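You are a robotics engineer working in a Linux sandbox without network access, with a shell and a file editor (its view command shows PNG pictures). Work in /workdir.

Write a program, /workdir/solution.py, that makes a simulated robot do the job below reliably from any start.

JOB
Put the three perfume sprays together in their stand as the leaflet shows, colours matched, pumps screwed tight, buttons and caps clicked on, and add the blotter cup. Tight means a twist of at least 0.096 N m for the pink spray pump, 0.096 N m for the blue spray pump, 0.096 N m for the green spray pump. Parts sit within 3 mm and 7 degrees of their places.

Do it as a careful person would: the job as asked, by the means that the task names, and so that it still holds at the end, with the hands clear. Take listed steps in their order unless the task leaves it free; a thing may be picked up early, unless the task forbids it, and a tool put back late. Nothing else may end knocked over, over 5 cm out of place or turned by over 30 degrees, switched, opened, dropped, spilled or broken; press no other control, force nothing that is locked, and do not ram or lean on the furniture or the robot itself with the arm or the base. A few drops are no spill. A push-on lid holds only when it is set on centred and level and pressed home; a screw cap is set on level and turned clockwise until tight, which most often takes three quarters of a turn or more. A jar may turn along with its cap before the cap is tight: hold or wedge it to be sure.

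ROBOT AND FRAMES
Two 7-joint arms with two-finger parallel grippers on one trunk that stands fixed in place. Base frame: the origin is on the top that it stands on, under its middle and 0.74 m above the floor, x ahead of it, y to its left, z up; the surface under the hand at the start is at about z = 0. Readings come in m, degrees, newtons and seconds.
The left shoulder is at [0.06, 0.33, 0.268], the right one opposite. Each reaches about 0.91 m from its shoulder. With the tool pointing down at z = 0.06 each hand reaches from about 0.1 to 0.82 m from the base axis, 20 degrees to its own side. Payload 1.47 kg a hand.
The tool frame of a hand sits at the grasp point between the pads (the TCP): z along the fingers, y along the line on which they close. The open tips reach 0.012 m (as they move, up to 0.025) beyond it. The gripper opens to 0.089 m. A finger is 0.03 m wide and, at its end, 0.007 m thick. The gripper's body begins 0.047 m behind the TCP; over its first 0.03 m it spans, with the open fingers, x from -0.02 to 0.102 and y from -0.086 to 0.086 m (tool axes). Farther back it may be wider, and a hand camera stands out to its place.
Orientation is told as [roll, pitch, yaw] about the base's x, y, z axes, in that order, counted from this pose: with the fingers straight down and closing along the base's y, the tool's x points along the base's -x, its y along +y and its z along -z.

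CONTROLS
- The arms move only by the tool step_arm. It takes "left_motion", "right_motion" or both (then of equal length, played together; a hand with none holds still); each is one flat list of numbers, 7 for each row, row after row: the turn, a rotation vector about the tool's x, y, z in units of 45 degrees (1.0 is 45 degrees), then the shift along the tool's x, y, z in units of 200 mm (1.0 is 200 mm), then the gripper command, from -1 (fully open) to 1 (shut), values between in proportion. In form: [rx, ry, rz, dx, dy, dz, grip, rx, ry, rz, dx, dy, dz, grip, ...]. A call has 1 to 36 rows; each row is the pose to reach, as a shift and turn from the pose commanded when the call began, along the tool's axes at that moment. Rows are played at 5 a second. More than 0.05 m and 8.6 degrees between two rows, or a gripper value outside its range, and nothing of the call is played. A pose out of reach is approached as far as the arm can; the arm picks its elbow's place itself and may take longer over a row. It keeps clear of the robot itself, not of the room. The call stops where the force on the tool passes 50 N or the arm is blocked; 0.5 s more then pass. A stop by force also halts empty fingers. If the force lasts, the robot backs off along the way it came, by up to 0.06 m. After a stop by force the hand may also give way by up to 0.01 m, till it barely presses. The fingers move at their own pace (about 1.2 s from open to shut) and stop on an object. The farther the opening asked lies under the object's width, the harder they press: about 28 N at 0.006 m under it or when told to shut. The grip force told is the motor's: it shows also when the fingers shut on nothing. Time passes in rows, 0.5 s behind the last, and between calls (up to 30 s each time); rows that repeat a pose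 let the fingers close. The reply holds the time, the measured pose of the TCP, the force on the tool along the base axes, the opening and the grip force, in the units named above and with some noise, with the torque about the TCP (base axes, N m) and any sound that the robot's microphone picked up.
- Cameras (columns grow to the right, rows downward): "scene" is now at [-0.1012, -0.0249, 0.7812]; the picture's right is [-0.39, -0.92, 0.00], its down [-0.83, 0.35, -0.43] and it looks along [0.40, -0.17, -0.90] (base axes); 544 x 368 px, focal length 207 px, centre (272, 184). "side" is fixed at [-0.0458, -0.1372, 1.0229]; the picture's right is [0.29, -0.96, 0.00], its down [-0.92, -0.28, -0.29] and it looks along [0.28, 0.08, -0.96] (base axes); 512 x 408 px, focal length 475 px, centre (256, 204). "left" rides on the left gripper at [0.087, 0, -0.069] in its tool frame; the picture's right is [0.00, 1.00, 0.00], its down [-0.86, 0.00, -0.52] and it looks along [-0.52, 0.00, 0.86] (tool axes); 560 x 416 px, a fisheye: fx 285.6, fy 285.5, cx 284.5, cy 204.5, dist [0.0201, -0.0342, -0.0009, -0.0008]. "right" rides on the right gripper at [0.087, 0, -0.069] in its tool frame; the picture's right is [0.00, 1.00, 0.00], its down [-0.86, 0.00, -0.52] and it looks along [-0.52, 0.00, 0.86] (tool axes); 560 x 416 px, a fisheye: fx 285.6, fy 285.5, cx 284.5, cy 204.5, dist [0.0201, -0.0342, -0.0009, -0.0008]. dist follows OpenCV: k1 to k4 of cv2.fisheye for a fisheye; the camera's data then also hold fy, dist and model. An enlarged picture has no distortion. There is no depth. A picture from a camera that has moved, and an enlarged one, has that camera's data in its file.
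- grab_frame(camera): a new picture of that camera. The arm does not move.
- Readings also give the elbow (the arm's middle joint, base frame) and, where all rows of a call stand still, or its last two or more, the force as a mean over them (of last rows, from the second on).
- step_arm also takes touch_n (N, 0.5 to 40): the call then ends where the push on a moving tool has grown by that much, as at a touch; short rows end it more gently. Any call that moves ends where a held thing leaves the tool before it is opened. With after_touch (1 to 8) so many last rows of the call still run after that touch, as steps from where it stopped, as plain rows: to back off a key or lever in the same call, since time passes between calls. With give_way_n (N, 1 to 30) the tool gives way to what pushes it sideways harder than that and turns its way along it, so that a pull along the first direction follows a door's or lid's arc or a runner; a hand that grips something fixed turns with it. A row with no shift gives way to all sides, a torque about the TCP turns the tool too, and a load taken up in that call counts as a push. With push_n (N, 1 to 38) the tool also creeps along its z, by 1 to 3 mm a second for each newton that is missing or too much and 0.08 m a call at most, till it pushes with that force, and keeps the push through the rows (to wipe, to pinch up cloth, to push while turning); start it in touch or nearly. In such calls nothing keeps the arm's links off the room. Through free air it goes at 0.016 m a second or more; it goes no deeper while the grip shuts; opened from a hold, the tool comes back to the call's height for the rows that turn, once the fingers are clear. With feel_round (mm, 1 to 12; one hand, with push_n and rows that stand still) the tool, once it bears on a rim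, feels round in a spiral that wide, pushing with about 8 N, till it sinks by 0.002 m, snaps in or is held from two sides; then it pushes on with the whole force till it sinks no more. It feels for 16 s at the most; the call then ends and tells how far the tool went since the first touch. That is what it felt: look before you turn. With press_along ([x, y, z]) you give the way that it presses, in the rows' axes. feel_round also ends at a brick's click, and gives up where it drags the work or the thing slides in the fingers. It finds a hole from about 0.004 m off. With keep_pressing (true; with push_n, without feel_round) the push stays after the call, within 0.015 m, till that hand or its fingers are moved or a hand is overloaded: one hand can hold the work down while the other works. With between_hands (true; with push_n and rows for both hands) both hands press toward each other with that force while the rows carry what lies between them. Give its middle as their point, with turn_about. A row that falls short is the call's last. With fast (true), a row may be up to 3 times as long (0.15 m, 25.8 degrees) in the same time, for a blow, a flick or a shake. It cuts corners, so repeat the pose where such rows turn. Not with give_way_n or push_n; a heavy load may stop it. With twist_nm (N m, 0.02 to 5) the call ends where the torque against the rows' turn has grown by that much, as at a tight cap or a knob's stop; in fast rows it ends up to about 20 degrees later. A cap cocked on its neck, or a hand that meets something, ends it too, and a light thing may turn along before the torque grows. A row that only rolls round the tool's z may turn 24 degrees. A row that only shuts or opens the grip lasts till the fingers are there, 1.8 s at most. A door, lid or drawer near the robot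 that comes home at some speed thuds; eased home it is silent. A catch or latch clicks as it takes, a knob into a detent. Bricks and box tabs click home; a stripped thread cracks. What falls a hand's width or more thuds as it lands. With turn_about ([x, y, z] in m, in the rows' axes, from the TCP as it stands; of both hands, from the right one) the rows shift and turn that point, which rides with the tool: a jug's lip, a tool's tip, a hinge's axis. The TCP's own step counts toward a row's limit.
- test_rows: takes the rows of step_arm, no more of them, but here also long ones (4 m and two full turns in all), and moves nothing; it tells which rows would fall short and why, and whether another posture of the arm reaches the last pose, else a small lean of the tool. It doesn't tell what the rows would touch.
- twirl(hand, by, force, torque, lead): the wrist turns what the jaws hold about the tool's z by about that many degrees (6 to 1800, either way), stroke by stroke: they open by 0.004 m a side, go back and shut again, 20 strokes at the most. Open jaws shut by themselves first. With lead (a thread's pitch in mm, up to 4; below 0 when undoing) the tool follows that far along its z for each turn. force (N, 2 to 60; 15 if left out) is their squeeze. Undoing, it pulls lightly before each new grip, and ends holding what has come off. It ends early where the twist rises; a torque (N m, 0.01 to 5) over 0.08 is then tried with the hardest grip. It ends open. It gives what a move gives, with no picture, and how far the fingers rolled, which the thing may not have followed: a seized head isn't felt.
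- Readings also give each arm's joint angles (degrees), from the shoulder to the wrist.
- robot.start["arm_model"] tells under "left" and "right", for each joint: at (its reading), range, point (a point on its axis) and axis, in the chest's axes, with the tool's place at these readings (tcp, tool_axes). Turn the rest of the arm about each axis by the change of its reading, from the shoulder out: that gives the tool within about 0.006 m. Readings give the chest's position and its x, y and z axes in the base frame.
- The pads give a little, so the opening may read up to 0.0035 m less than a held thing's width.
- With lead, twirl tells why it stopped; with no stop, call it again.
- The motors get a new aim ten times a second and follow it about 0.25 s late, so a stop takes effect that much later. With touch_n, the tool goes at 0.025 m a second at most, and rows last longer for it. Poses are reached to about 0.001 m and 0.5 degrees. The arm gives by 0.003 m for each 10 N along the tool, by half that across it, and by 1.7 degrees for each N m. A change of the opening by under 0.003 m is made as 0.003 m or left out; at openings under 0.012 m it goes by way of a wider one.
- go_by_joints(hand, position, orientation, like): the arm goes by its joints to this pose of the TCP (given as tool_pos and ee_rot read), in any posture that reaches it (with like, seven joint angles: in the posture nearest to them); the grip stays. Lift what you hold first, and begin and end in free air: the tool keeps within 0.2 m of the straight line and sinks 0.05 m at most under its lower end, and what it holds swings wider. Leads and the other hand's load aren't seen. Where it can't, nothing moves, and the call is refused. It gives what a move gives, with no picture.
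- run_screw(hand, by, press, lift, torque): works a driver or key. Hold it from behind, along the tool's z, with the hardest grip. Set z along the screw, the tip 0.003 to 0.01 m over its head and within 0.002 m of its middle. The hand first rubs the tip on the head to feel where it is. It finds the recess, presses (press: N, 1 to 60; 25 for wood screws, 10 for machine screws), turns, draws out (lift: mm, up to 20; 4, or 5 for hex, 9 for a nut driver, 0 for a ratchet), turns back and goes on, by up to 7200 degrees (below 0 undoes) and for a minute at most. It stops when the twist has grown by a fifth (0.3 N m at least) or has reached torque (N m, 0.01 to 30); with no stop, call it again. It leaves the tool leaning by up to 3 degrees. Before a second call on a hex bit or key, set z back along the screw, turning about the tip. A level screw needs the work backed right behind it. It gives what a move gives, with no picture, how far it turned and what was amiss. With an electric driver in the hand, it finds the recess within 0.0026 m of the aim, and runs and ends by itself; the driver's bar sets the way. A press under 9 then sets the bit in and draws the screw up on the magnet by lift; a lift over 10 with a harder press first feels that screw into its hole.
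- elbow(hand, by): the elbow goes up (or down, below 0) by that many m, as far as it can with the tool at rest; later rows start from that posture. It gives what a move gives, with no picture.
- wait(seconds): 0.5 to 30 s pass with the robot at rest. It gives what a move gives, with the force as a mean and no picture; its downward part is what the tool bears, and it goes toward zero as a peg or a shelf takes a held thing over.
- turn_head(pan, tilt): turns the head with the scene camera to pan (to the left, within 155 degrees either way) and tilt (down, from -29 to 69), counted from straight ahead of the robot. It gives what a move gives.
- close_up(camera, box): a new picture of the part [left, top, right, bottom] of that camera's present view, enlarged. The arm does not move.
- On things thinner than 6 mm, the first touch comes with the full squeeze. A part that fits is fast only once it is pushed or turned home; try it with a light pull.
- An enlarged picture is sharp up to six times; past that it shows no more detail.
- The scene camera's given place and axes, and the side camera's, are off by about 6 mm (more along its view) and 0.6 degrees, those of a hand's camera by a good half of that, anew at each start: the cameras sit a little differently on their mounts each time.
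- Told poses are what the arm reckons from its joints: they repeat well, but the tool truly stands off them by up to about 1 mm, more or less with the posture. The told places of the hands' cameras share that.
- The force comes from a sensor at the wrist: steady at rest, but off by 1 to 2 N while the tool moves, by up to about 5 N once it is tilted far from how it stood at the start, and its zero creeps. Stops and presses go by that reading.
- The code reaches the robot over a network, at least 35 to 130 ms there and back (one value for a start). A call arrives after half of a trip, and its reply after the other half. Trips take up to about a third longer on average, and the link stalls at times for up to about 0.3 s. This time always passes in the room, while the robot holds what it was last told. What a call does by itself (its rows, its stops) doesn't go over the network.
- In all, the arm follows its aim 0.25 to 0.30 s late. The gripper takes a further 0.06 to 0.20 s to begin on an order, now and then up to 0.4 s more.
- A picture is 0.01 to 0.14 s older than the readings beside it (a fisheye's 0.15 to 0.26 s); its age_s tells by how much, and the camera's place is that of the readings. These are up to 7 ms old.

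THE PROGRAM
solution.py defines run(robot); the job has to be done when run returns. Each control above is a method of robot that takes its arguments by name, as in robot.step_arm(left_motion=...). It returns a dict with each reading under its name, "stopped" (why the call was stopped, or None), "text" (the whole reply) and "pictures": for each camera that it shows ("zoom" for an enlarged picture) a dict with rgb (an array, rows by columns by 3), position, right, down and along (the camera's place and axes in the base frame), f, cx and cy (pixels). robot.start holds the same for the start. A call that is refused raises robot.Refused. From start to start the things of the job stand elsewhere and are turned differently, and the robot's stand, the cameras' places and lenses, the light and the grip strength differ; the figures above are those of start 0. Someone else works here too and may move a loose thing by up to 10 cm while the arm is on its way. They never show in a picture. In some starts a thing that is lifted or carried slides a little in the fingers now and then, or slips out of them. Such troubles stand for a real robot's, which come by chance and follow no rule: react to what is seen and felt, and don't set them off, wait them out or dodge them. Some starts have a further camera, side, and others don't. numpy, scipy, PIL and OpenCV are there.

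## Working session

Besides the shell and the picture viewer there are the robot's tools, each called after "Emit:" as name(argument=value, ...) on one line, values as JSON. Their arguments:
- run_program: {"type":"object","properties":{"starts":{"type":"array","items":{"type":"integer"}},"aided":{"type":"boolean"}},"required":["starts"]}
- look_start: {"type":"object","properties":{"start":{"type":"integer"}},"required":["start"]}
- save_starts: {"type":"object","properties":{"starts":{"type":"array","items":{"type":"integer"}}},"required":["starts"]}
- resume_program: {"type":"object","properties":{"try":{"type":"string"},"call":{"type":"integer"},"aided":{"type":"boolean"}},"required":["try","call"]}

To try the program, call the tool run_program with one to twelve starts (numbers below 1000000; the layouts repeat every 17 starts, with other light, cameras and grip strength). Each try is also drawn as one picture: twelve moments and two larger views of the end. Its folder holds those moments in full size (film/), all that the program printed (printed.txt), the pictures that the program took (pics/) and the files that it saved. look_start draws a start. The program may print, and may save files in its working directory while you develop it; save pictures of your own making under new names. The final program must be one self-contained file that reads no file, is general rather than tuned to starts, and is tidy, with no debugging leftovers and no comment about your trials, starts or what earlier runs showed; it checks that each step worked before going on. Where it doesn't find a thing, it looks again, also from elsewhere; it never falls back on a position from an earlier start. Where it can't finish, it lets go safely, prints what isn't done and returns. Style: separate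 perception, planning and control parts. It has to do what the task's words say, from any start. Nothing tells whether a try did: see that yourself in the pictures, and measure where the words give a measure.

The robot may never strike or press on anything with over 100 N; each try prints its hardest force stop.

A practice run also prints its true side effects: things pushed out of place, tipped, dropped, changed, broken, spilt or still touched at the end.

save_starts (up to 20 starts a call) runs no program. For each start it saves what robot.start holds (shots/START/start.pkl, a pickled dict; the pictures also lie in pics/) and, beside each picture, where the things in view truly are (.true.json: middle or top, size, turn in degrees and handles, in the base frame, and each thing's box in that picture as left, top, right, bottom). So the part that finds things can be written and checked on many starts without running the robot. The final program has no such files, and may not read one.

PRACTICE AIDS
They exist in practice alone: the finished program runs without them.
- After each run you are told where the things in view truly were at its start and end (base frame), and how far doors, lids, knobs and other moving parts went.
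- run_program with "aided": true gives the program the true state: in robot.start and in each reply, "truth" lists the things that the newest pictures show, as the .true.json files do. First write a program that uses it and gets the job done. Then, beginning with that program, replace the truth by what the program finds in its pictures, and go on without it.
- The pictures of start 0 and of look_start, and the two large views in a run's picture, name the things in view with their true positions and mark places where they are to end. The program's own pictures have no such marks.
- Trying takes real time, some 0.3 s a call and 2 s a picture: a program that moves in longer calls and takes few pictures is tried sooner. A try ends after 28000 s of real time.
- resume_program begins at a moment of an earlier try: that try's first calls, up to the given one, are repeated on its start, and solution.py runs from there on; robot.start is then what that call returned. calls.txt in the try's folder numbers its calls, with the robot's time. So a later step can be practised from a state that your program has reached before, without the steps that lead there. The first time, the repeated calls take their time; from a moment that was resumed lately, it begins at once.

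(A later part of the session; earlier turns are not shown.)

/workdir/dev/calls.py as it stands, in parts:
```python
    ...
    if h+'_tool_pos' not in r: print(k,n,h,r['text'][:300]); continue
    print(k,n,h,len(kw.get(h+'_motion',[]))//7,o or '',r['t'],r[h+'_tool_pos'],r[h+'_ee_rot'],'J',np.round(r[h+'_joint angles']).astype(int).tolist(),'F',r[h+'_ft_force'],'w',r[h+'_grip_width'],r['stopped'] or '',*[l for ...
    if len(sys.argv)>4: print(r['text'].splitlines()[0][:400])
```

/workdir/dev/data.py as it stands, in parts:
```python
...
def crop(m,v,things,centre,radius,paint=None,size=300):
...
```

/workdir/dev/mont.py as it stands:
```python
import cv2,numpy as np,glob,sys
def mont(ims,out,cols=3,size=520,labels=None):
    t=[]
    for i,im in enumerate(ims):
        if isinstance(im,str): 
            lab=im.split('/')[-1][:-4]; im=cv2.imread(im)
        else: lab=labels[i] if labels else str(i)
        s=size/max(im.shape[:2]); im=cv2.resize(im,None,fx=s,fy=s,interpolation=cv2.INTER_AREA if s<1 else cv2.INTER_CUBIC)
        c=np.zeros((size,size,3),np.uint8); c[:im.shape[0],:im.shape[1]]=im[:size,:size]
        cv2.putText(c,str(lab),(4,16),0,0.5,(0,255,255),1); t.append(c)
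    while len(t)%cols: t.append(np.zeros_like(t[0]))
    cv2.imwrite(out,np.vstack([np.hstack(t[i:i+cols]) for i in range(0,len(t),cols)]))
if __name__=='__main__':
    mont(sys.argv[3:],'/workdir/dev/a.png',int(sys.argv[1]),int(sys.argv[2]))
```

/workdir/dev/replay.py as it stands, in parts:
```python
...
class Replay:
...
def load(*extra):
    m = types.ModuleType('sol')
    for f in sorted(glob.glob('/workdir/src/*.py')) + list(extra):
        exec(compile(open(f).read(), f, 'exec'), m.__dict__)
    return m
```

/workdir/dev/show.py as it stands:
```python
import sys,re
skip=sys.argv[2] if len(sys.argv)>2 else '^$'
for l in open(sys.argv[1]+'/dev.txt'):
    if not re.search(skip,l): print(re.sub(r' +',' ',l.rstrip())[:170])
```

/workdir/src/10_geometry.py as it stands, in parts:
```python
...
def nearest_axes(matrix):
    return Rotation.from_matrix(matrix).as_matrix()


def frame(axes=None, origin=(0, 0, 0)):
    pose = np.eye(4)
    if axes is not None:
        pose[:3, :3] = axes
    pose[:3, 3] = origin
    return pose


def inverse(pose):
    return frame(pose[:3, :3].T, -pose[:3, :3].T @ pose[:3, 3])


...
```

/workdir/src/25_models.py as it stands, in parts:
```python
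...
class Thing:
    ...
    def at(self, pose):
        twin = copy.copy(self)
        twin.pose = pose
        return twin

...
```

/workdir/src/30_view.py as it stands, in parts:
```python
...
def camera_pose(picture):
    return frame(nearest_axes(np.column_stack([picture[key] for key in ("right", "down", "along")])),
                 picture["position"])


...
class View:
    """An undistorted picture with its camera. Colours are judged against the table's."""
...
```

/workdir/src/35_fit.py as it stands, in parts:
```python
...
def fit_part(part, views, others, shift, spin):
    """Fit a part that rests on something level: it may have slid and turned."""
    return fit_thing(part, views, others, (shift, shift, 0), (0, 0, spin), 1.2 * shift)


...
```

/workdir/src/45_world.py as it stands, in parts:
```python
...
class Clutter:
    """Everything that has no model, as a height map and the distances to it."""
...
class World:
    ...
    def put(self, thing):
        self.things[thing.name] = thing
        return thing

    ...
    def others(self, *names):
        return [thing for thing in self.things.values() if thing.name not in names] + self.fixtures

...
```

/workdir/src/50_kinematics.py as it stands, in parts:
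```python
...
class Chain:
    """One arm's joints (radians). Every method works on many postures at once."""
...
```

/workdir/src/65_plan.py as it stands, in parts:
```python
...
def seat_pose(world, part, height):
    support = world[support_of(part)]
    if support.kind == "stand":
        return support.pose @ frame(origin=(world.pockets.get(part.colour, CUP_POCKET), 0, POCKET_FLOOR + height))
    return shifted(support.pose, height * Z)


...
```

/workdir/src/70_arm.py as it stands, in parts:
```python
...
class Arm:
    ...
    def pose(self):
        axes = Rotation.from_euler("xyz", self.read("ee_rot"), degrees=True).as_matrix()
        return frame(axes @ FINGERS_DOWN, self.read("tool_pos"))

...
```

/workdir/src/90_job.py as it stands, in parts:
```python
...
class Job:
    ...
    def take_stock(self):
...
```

```bash
cd /workdir && python3 dev/show.py runs/022_start17 'meas|hold|VISIT|twirl' | cut -c1-150 | head -120; cat runs/022_start17/printed.txt | head -5
```

```text
[227] PLAN pink bottle right 1.9 lean-15 w36 u3 v1 to[0.265 0.054 0.012] | c1.3 tilt15 cam18 o50 e1 l1 | c0.4 tilt15 cam-1 o50 e1 l1 t None
[246] AIM error [-0.4,0.4]
[248] feel True short by [0.4,-0.1,1.4] F [-0.5 0.9 2.1]
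[251] insp pink bottle 0.96 0.89 0.99 [-0.2,0.3,-0.0] err [-0.0,0.1,-0.5] tilt 0
[251] PLAN blue bottle right 0.1 lean0 w24 u0 v3 to[ 0.264 -0.008 0.012] | c0.0 tilt0 cam40 o38 e1 l1 | c0.0 tilt0 cam89 o38 e1 l1 t None
[270] AIM error [-0.2,0.6]
[274] feel True short by [0.2,0.3,14.6] F [-0.3 0.1 -0.3]
[282] push 8.0 2.7 over floor -0.8 []
[285] insp blue bottle 1.00 0.99 0.89 [-0.9,0.5,-0.0] err [-0.0,0.4,-0.5] tilt 0
[285] PLAN green bottle right 0.4 lean0 w24 u0 v3 to[ 0.264 -0.07 0.012] | c0.1 tilt0 cam145 o38 e1 l1 | c0.3 tilt0 cam89 o38 e1 l1 t None
[304] AIM error [0.6,0.7]
[306] feel True short by [0.4,-0.2,1.0] F [-0.9 -0.4 2. ]
[309] insp green bottle 0.99 0.95 0.94 [-1.0,0.5,-0.0] err [0.4,0.5,-0.5] tilt 0
[309] PLAN pink pump right 0.4 lean90 w24 u0 v10 to[0.297 0.23 0.012] | c0.2 tilt0 cam12 o38 e1 l1 | c0.2 tilt0 cam-60 o38 e1 l1 t None
[326] AIM error [-138.4,-116.2]
[330] feel True short by [-0.4,-0.4,1.1] F [0.9 0.7 2.2]
[332] PLAN pink pump right 4.5 lean-30 w24 u-6 v3 to[0.265 0.054 0.07 ] | c2.0 tilt60 cam120 o38 e1 l1 | c1.1 tilt30 cam29 o38 e1 l1 t 310.5
[354] AIM error [-0.2,0.2]
[358] feel True short by [-0.3,-0.3,1.3] F [-0. 1.9 3.2]
[361] insp pink pump 1.00 0.50 0.96 [0.0,0.0,6.1] err [-0.9,-0.3,-0.4] tilt 0
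[373] insp pink pump 1.00 0.84 0.84 [-0.0,0.0,-0.2] err [-0.7,0.9,-0.8] tilt 0
[373] Trouble: the pink pump is not fast yet.
[387] insp pink pump 1.00 0.99 0.99 [0.0,-0.0,0.3] err [0.3,0.2,-0.2] tilt 0
[387] PLAN blue pump right 0.3 lean90 w24 u0 v10 to[0.297 0.23 0.012] | c0.1 tilt0 cam129 o38 e1 l1 | c0.2 tilt0 cam-60 o38 e1 l1 t None
[404] AIM error [-192.4,-147.0]
[406] feel False short by [-0.3,-0.5,1.1] F [0.3 0.2 1.9]
[408] PLAN blue pump right 4.5 lean-30 w24 u-6 v3 to[ 0.265 -0.008 0.07 ] | c2.0 tilt60 cam120 o38 e1 l1 | c1.1 tilt30 cam29 o38 e1 l1 t 503.6
[430] AIM error [-1.3,-0.1]
[432] feel True short by [-0.1,-0.0,0.8] F [-0.3 0.2 3.1]
[435] insp blue pump 0.95 0.48 0.95 [0.0,0.0,6.4] err [-0.0,0.5,-0.2] tilt 0
[447] insp blue pump 0.64 0.84 0.84 [0.0,0.0,0.3] err [0.3,0.8,-0.3] tilt 0
[447] Trouble: the blue pump is not fast yet.
[461] insp blue pump 0.89 0.83 0.80 [0.0,-0.0,0.4] err [0.1,-0.3,-0.2] tilt 0
[461] PLAN green pump left 7.5 lean75 w24 u6 v3 to[0.297 0.23 0.012] | c5.4 tilt21 cam37 o30 e1 l1 | c0.7 tilt15 cam-60 o38 e1 l1 t None
[465] VETO [True, False] left hand would fall short: row 26 (row 26: the arm is stretched; short by 0.034 m and 1.0 degrees; another posture of the ar
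[465] PLAN green pump left 13.9 lean-60 w24 u0 v3 to[ 0.264 -0.069 0.074] | c6.5 tilt30 cam-147 o38 e1 l3 | c6.1 tilt60 cam-46 o38 e1 l1 t None
[467] VETO [False, True] left hand would fall short: row 33, 34 (row 33: the arm is stretched; short by 0.058 m and 0.0 degrees; another posture of th
[467] PLAN green pump right 8.2 lean-75 w3 u-37 v11 to[0.297 0.23 0.012] | c2.7 tilt33 cam-139 o9 e1 l3 | c0.3 tilt15 cam120 o17 e1 l1 t None
[486] AIM error [248.2,177.6]
[488] feel True short by [0.4,0.1,0.9] F [-0.5 -0.9 1.5]
[490] PLAN green pump right 4.5 lean-30 w24 u-6 v3 to[ 0.264 -0.069 0.07 ] | c2.0 tilt60 cam120 o38 e1 l1 | c1.1 tilt30 cam29 o38 e1 l1 t 787.9
[510] AIM error [-0.8,0.2]
[514] feel True short by [-0.1,-0.1,1.2] F [0.3 0.6 1.1]
[517] insp green pump 0.93 0.60 0.98 [0.0,0.0,6.4] err [-0.2,-0.3,-0.1] tilt 0
[535] insp green pump 0.90 0.96 0.96 [0.0,-0.0,0.1] err [0.0,0.7,-0.5] tilt 0
[535] PLAN pink button left 2.2 lean-15 w13 u9 v3 to[0.265 0.054 0.089] | c0.4 tilt15 cam-167 o27 e1 l1 | c0.2 tilt15 cam-60 o27 e1 l1 t None
[555] AIM error [-1.1,-0.2]
[557] feel True short by [0.6,0.0,4.1] F [ 0. -0.6 0.1]
[561] push 8.0 9.1 over floor 0.7 []
[564] insp pink button 0.88 0.99 0.99 [0.0,-0.0,5.9] err [0.0,1.0,-0.7] tilt 0
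[573] feel True short by [0.9,-0.2,8.3] F [-0.3 -0.9 1.3]
[581] push 44.0 14.8 over floor 4.8 ['heard: snap']
[583] insp pink button 0.80 1.00 1.00 [-0.0,-0.0,0.1] err [-0.3,0.8,-0.5] tilt 0
[583] PLAN blue button left 2.3 lean-15 w13 u9 v3 to[ 0.264 -0.008 0.089] | c0.6 tilt15 cam81 o27 e1 l1 | c0.2 tilt15 cam-61 o27 e1 l1 t None
[591] Trouble: the blue button is 1 mm and 16 degrees off where it was.
[592] PLAN blue button left 2.4 lean-15 w13 u9 v3 to[ 0.264 -0.008 0.089] | c0.6 tilt15 cam82 o27 e1 l1 | c0.2 tilt15 cam-61 o27 e1 l1 t 996.3
[612] AIM error [-2.6,2.5]
[614] feel True short by [0.1,0.0,4.8] F [-0.2 -0.3 1.3]
[618] push 8.0 9.8 over floor 2.8 ['heard: snap']
[621] feel True short by [-0.4,0.2,5.1] F [-0.2 -0.3 1.3]
[626] push 8.0 9.9 over floor 3.0 ['heard: snap']
[629] feel True short by [0.1,-0.0,4.9] F [-0.2 -0.5 1. ]
[633] push 8.0 8.0 over floor 2.9 ['heard: snap']
[636] feel True short by [0.1,0.1,4.9] F [-0.1 -0.3 1.5]
[640] push 8.0 8.3 over floor 2.9 ['heard: snap']
[643] feel True short by [0.3,-0.1,5.0] F [-0.4 -0.6 1.5]
[647] push 8.0 9.9 over floor 2.7 ['heard: snap']
[650] feel True short by [-0.1,-0.2,4.5] F [-0. -0.4 0.6]
[656] push 8.0 8.8 over floor 0.8 ['heard: snap']
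[659] insp blue button 0.70 0.50 0.50 [-0.0,0.0,4.2] err [-2.7,0.7,-2.4] tilt 2
[663] Trouble: the blue bottle is 2 mm and 9 degrees off where it was.
[673] feel True short by [0.6,0.1,8.9] F [-0.6 -0.3 1.6]
[682] push 44.0 19.7 over floor 4.5 ['heard: snap']
[684] insp blue button 0.78 1.00 1.00 [-0.0,0.0,0.7] err [-0.7,0.4,0.1] tilt 2
[684] PLAN green button right 2.9 lean-15 w13 u9 v3 to[ 0.263 -0.069 0.089] | c1.0 tilt15 cam-48 o27 e1 l1 | c0.4 tilt15 cam45 o27 e1 l1 t None
[696] Trouble: the green button is 1 mm and 10 degrees off where it was.
[697] PLAN green button right 2.5 lean-15 w13 u9 v3 to[ 0.263 -0.069 0.089] | c0.8 tilt15 cam-58 o27 e1 l1 | c0.2 tilt15 cam45 o27 e1 l1 t 1124.9
[717] AIM error [0.2,1.0]
[720] feel True short by [-0.2,-0.2,4.0] F [ 0.4 -0.1 -1.1]
[724] push 8.0 8.6 over floor 1.9 ['heard: snap']
[727] insp green button 0.99 0.81 1.00 [-0.0,-0.0,6.5] err [0.5,0.3,-0.1] tilt 1
[736] feel True short by [1.0,0.2,8.8] F [ 0.1 -0.3 -0.1]
[745] push 44.0 21.6 over floor 4.9 ['heard: snap']
[747] insp green button 0.76 1.00 1.00 [-0.0,-0.0,0.5] err [0.5,-0.2,-0.1] tilt 0
[747] PLAN pink cap right 0.4 lean0 w24 u0 v10 to[0.265 0.054 0.079] | c0.0 tilt0 cam65 o38 e1 l1 | c0.2 tilt0 cam45 o38 e1 l1 t None
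[766] AIM error [0.4,0.2]
[769] feel True short by [-0.1,0.2,0.9] F [-0.1 -0.2 0.3]
[772] insp pink cap 1.00 0.98 0.98 [0.0,0.0,1.7] err [0.0,0.2,-0.1] tilt 0
[781] feel True short by [0.2,0.0,4.3] F [ 0.1 -0.5 0.2]
[787] push 44.0 14.5 over floor 5.0 ['heard: snap']
[789] insp pink cap 0.76 1.00 1.00 [0.0,0.0,0.5] err [0.2,0.4,-0.3] tilt 0
[789] PLAN blue cap right 5.4 lean-30 w24 u6 v7 to[ 0.263 -0.009 0.079] | c3.5 tilt30 cam-29 o38 e1 l1 | c1.3 tilt30 cam16 o38 e1 l1 t None
[796] Trouble: the blue cap is 2 mm and 14 degrees off where it was.
[797] PLAN blue cap right 5.5 lean-30 w24 u6 v7 to[ 0.263 -0.009 0.079] | c3.6 tilt30 cam-31 o38 e1 l1 | c1.3 tilt30 cam16 o38 e1 l1 t 1240.2
[816] AIM error [1.3,-0.6]
[820] feel True short by [-0.8,0.1,0.8] F [-1. 0.1 3.1]
[823] insp blue cap 0.74 0.99 0.99 [0.0,-0.0,1.9] err [0.1,-0.3,0.1] tilt 0
[832] feel True short by [0.6,0.7,4.2] F [-0.4 -0.3 0.6]
[839] push 44.0 19.8 over floor 5.1 ['heard: snap']
[841] insp blue cap 0.65 0.88 0.88 [0.0,0.0,0.6] err [-0.2,0.1,-0.2] tilt 0
[841] PLAN green cap left 0.7 lean0 w24 u0 v10 to[ 0.263 -0.07 0.079] | c0.2 tilt0 cam-6 o38 e1 l1 | c0.3 tilt0 cam-62 o38 e1 l1 t None
[853] Trouble: the green cap is 1 mm and 11 degrees off where it was.
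[854] PLAN green cap left 0.4 lean0 w24 u0 v10 to[ 0.263 -0.07 0.079] | c0.1 tilt0 cam89 o38 e1 l1 | c0.2 tilt0 cam-62 o38 e1 l1 t 1318.0
[862] Trouble: the green cap is 1 mm and 8 degrees off where it was.
[863] PLAN green cap left 0.3 lean0 w24 u0 v10 to[ 0.263 -0.07 0.079] | c0.0 tilt0 cam-8 o38 e1 l1 | c0.2 tilt0 cam-62 o38 e1 l1 t 1330.5
[883] AIM error [-0.7,-0.5]
[885] feel True short by [0.5,0.1,0.5] F [-0.1 -0.5 1.8]
[888] insp green cap 0.83 0.99 0.99 [-0.0,0.0,1.8] err [-0.4,0.1,-0.0] tilt 0
[897] feel True short by [1.1,-0.3,4.1] F [-0.2 -0.4 1.4]
[903] push 44.0 12.5 over floor 4.8 ['heard: snap']
[905] insp green cap 0.86 1.00 1.00 [0.0,-0.0,0.3] err [-0.1,0.4,-0.5] tilt 0
[905] PLAN cup right 3.1 lean-30 w34 u5 v-1 to[ 0.263 -0.132 0.012] | c1.8 tilt30 cam37 o48 e1 l1 | c1.2 tilt30 cam-16 o48 e1 l1 t None
[929] AIM error [1.3,0.3]
[931] feel True short by [0.2,0.1,15.1] F [-1.4 -0.6 -0.7]
[939] push 8.0 2.5 over floor -0.9 ['heard: snap']
[942] Trouble: the cup is not seen on its seat.
[1150] Trouble: the cup is nowhere to be seen.
```

View /workdir/runs/022_start17/film.png

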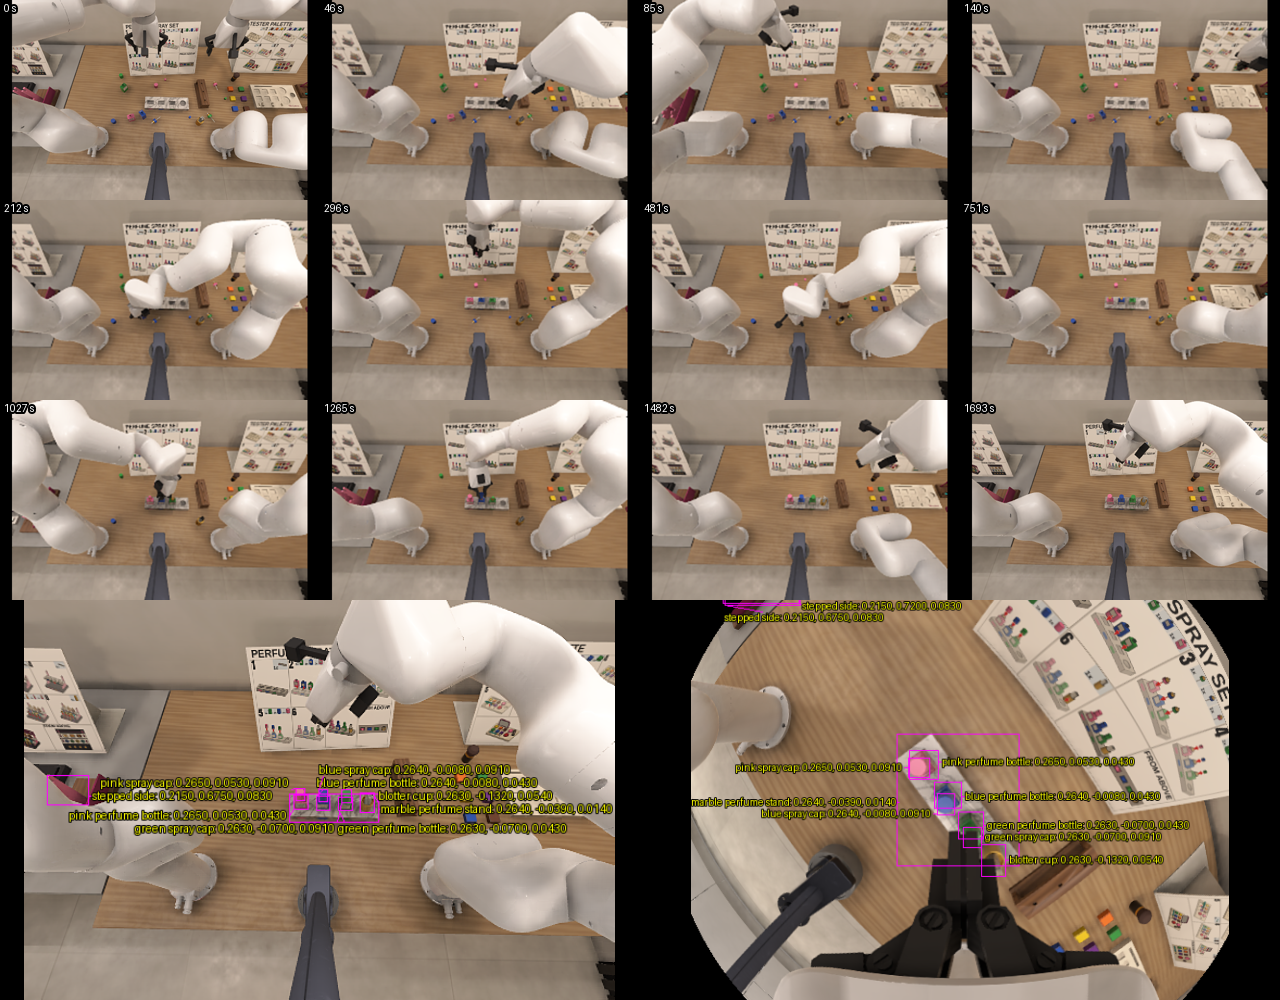

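```bash
cd /workdir && python3 - <<'E'
import pickle,sys,numpy as np,cv2
sys.path.insert(0,'dev'); from mont import mont
for s in (17,18):
    L=pickle.load(open(f'runs/022_start{s}/log.pkl','rb'))
    for k,(n,kw,r) in enumerate(L):
        if n=='twirl':
            h=kw['hand']; print(s,k,r['t'],r[h+'_tool_pos'][2],L[k-2][2].get(h+'_tool_pos',[0]*3)[2],r['stopped'],'|',[l for l in r['text'].splitlines() if not l.startswith(('left','right','t:','chest','head ','truth','stopped'))][:2])
    if s==17:
        ims=[L[k][2]['pictures']['zoom']['rgb'][...,::-1].copy() for k in range(1150) if L[k][0]=='close_up' and (925<k<950 or 608<k<613 or 655<k<664)]
        print([k for k in range(1150) if L[k][0]=='close_up' and (925<k<950 or 608<k<613 or 655<k<664)])
        cv2.imwrite('dev/a.png',np.vstack([np.hstack([cv2.resize(i,(330,330)) for i in (ims+ims)[a:a+5]]) for a in (0,5)]))
E
```

```text
17 370 422.4 0.0918 0.097 None | ['fingers rolled: 1040.0', 'strokes: 7']
17 384 455.1 0.091 0.091 the twist at the wrist rose to the torque asked for | ['fingers rolled: 30.0', 'strokes: 2']
17 444 617.1 0.0915 0.0971 None | ['fingers rolled: 1090.0', 'strokes: 7']
17 458 649.0 0.091 0.0912 the twist at the wrist rose to the torque asked for | ['fingers rolled: 1.0', 'strokes: 2']
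17 532 926.7 0.0929 0.0967 the twist at the wrist rose to the torque asked for | ['fingers rolled: 1054.0', 'strokes: 8']
[609, 611, 612, 659, 663, 926, 928, 929, 942]
18 365 502.8 0.0922 0.0975 the twist at the wrist rose to the torque asked for | ['fingers rolled: 1055.0', 'strokes: 8']
18 446 732.7 0.0926 0.0979 the twist at the wrist rose to the torque asked for | ['fingers rolled: 1055.0', 'strokes: 8']
18 489 884.0 0.0918 0.0977 the twist at the wrist rose to the torque asked for | ['fingers rolled: 1046.0', 'strokes: 8']
```

View /workdir/dev/a.png

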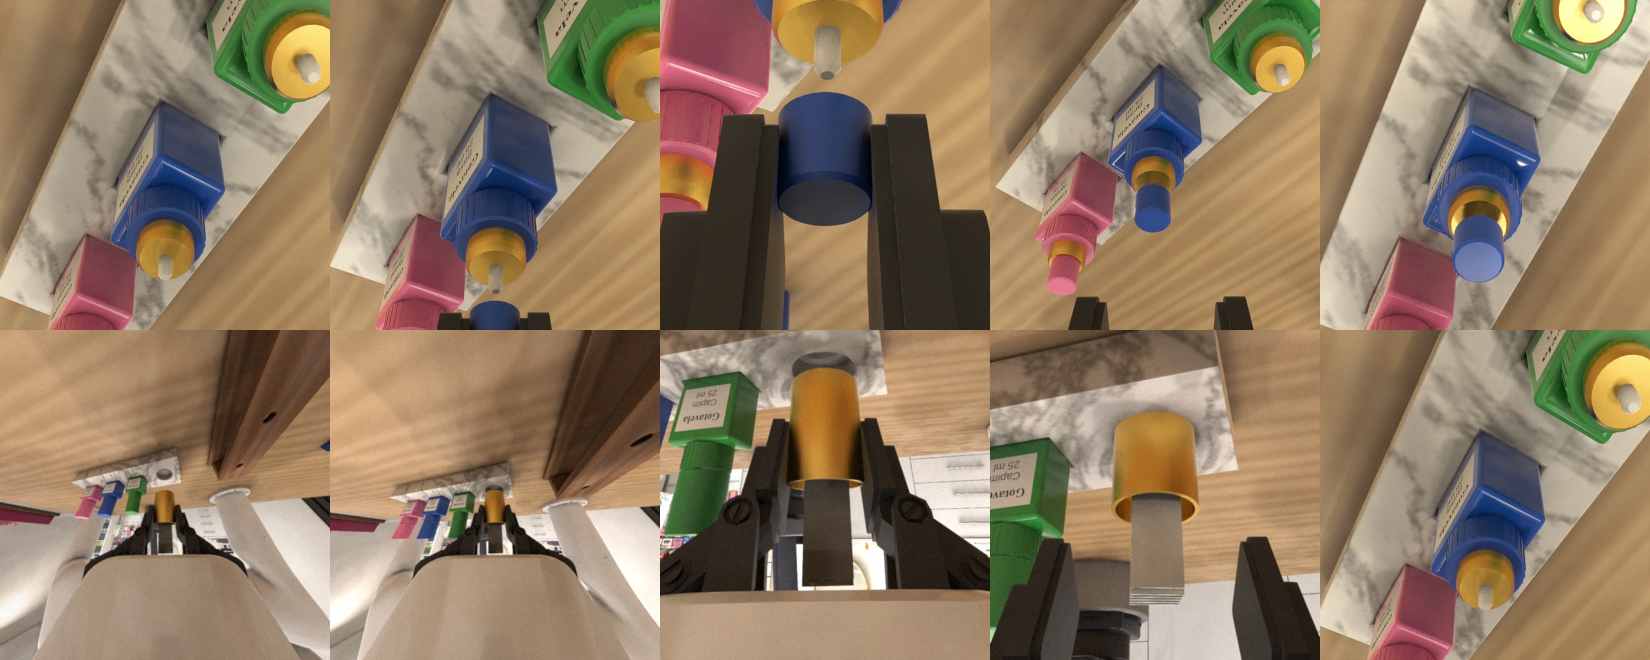

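```bash
cd /workdir && export OMP_NUM_THREADS=1; cat >> dev/data.py <<'E'
import os
def stocked(folder):
    """module, log, things/clutter after take_stock, and view(k)"""
    from replay import Replay
    m=load(); r=Replay(folder,loose=True); f=folder+'/stock.pkl'
    if not os.path.exists(f):
        j=m.Job(r); j.take_stock(); w=j.world
        pickle.dump(([(p.kind,p.colour,p.pose) for p in w.things.values()],w.pockets,w.clutter.heights,{h:(a.mount,np.median(a.told_mounts,axis=0),a.table_tone) for h,a in j.crew.arms.items()}),open(f,'wb'))
    th,pockets,h,cal=pickle.load(open(f,'rb'))
    chains={k:m.Chain(r.start,k) for k in m.HANDS}; w=m.World([c.shoulder for c in chains.values()]); w.pockets=pockets; w.clutter=m.Clutter(h)
    for k,c,p in th: w.put(m.Thing(k,c,p))
    def view(k):
        n,kw,rep=r.log[k]; hand=kw['camera']; pic=rep['pictures']['zoom']; mount,told,tone=cal[hand]
        op=next(x[2][hand+'_grip_width'] for x in r.log[k::-1] if isinstance(x[2],dict) and hand+'_grip_width' in x[2])
        return m.View(pic,hand,m.camera_pose(pic)@m.inverse(m.frame(m.nearest_axes(told[:3,:3]),told[:3,3])),mount,op,tone)
    return m,r.log,w,chains,view
E
cat > dev/t12.py <<'E'
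import sys; sys.path.insert(0,'/workdir/dev')
from data import *
m,L,w,ch,view=stocked('runs/022_start17')
cup=w['cup']; cup=cup.at(m.seat_pose(w,cup,0)); ims=[]
for k in [k for k in range(940,965) if L[k][0]=='close_up'][:3]:
    v=view(k); f=m.fit_part(cup,[v],w.others('cup'),.003,0); print(k,f.agreement,f.samples,(f.pose[:3,3]-cup.pose[:3,3]).round(4),np.round(v.table,2))
    ims+=[crop(m,v,[cup.at(f.pose)],cup.centre,.05),crop(m,v,[cup.at(f.pose)],cup.centre,.05,'gold')]
cv2.imwrite('dev/a.png',np.hstack(ims))
E
python3 dev/t12.py
```

```text
942 0.733916906745511 28 [-0.0036  0.0006 -0.    ] [ 0.22 -0.3   4.91]
952 0.45200954879710015 22 [-0.0006  0.0039 -0.    ] [ 0.2  -0.32  5.02]
956 0.43512990561569886 23 [0.001  0.0078 0.    ] [ 0.2  -0.33  4.93]
```

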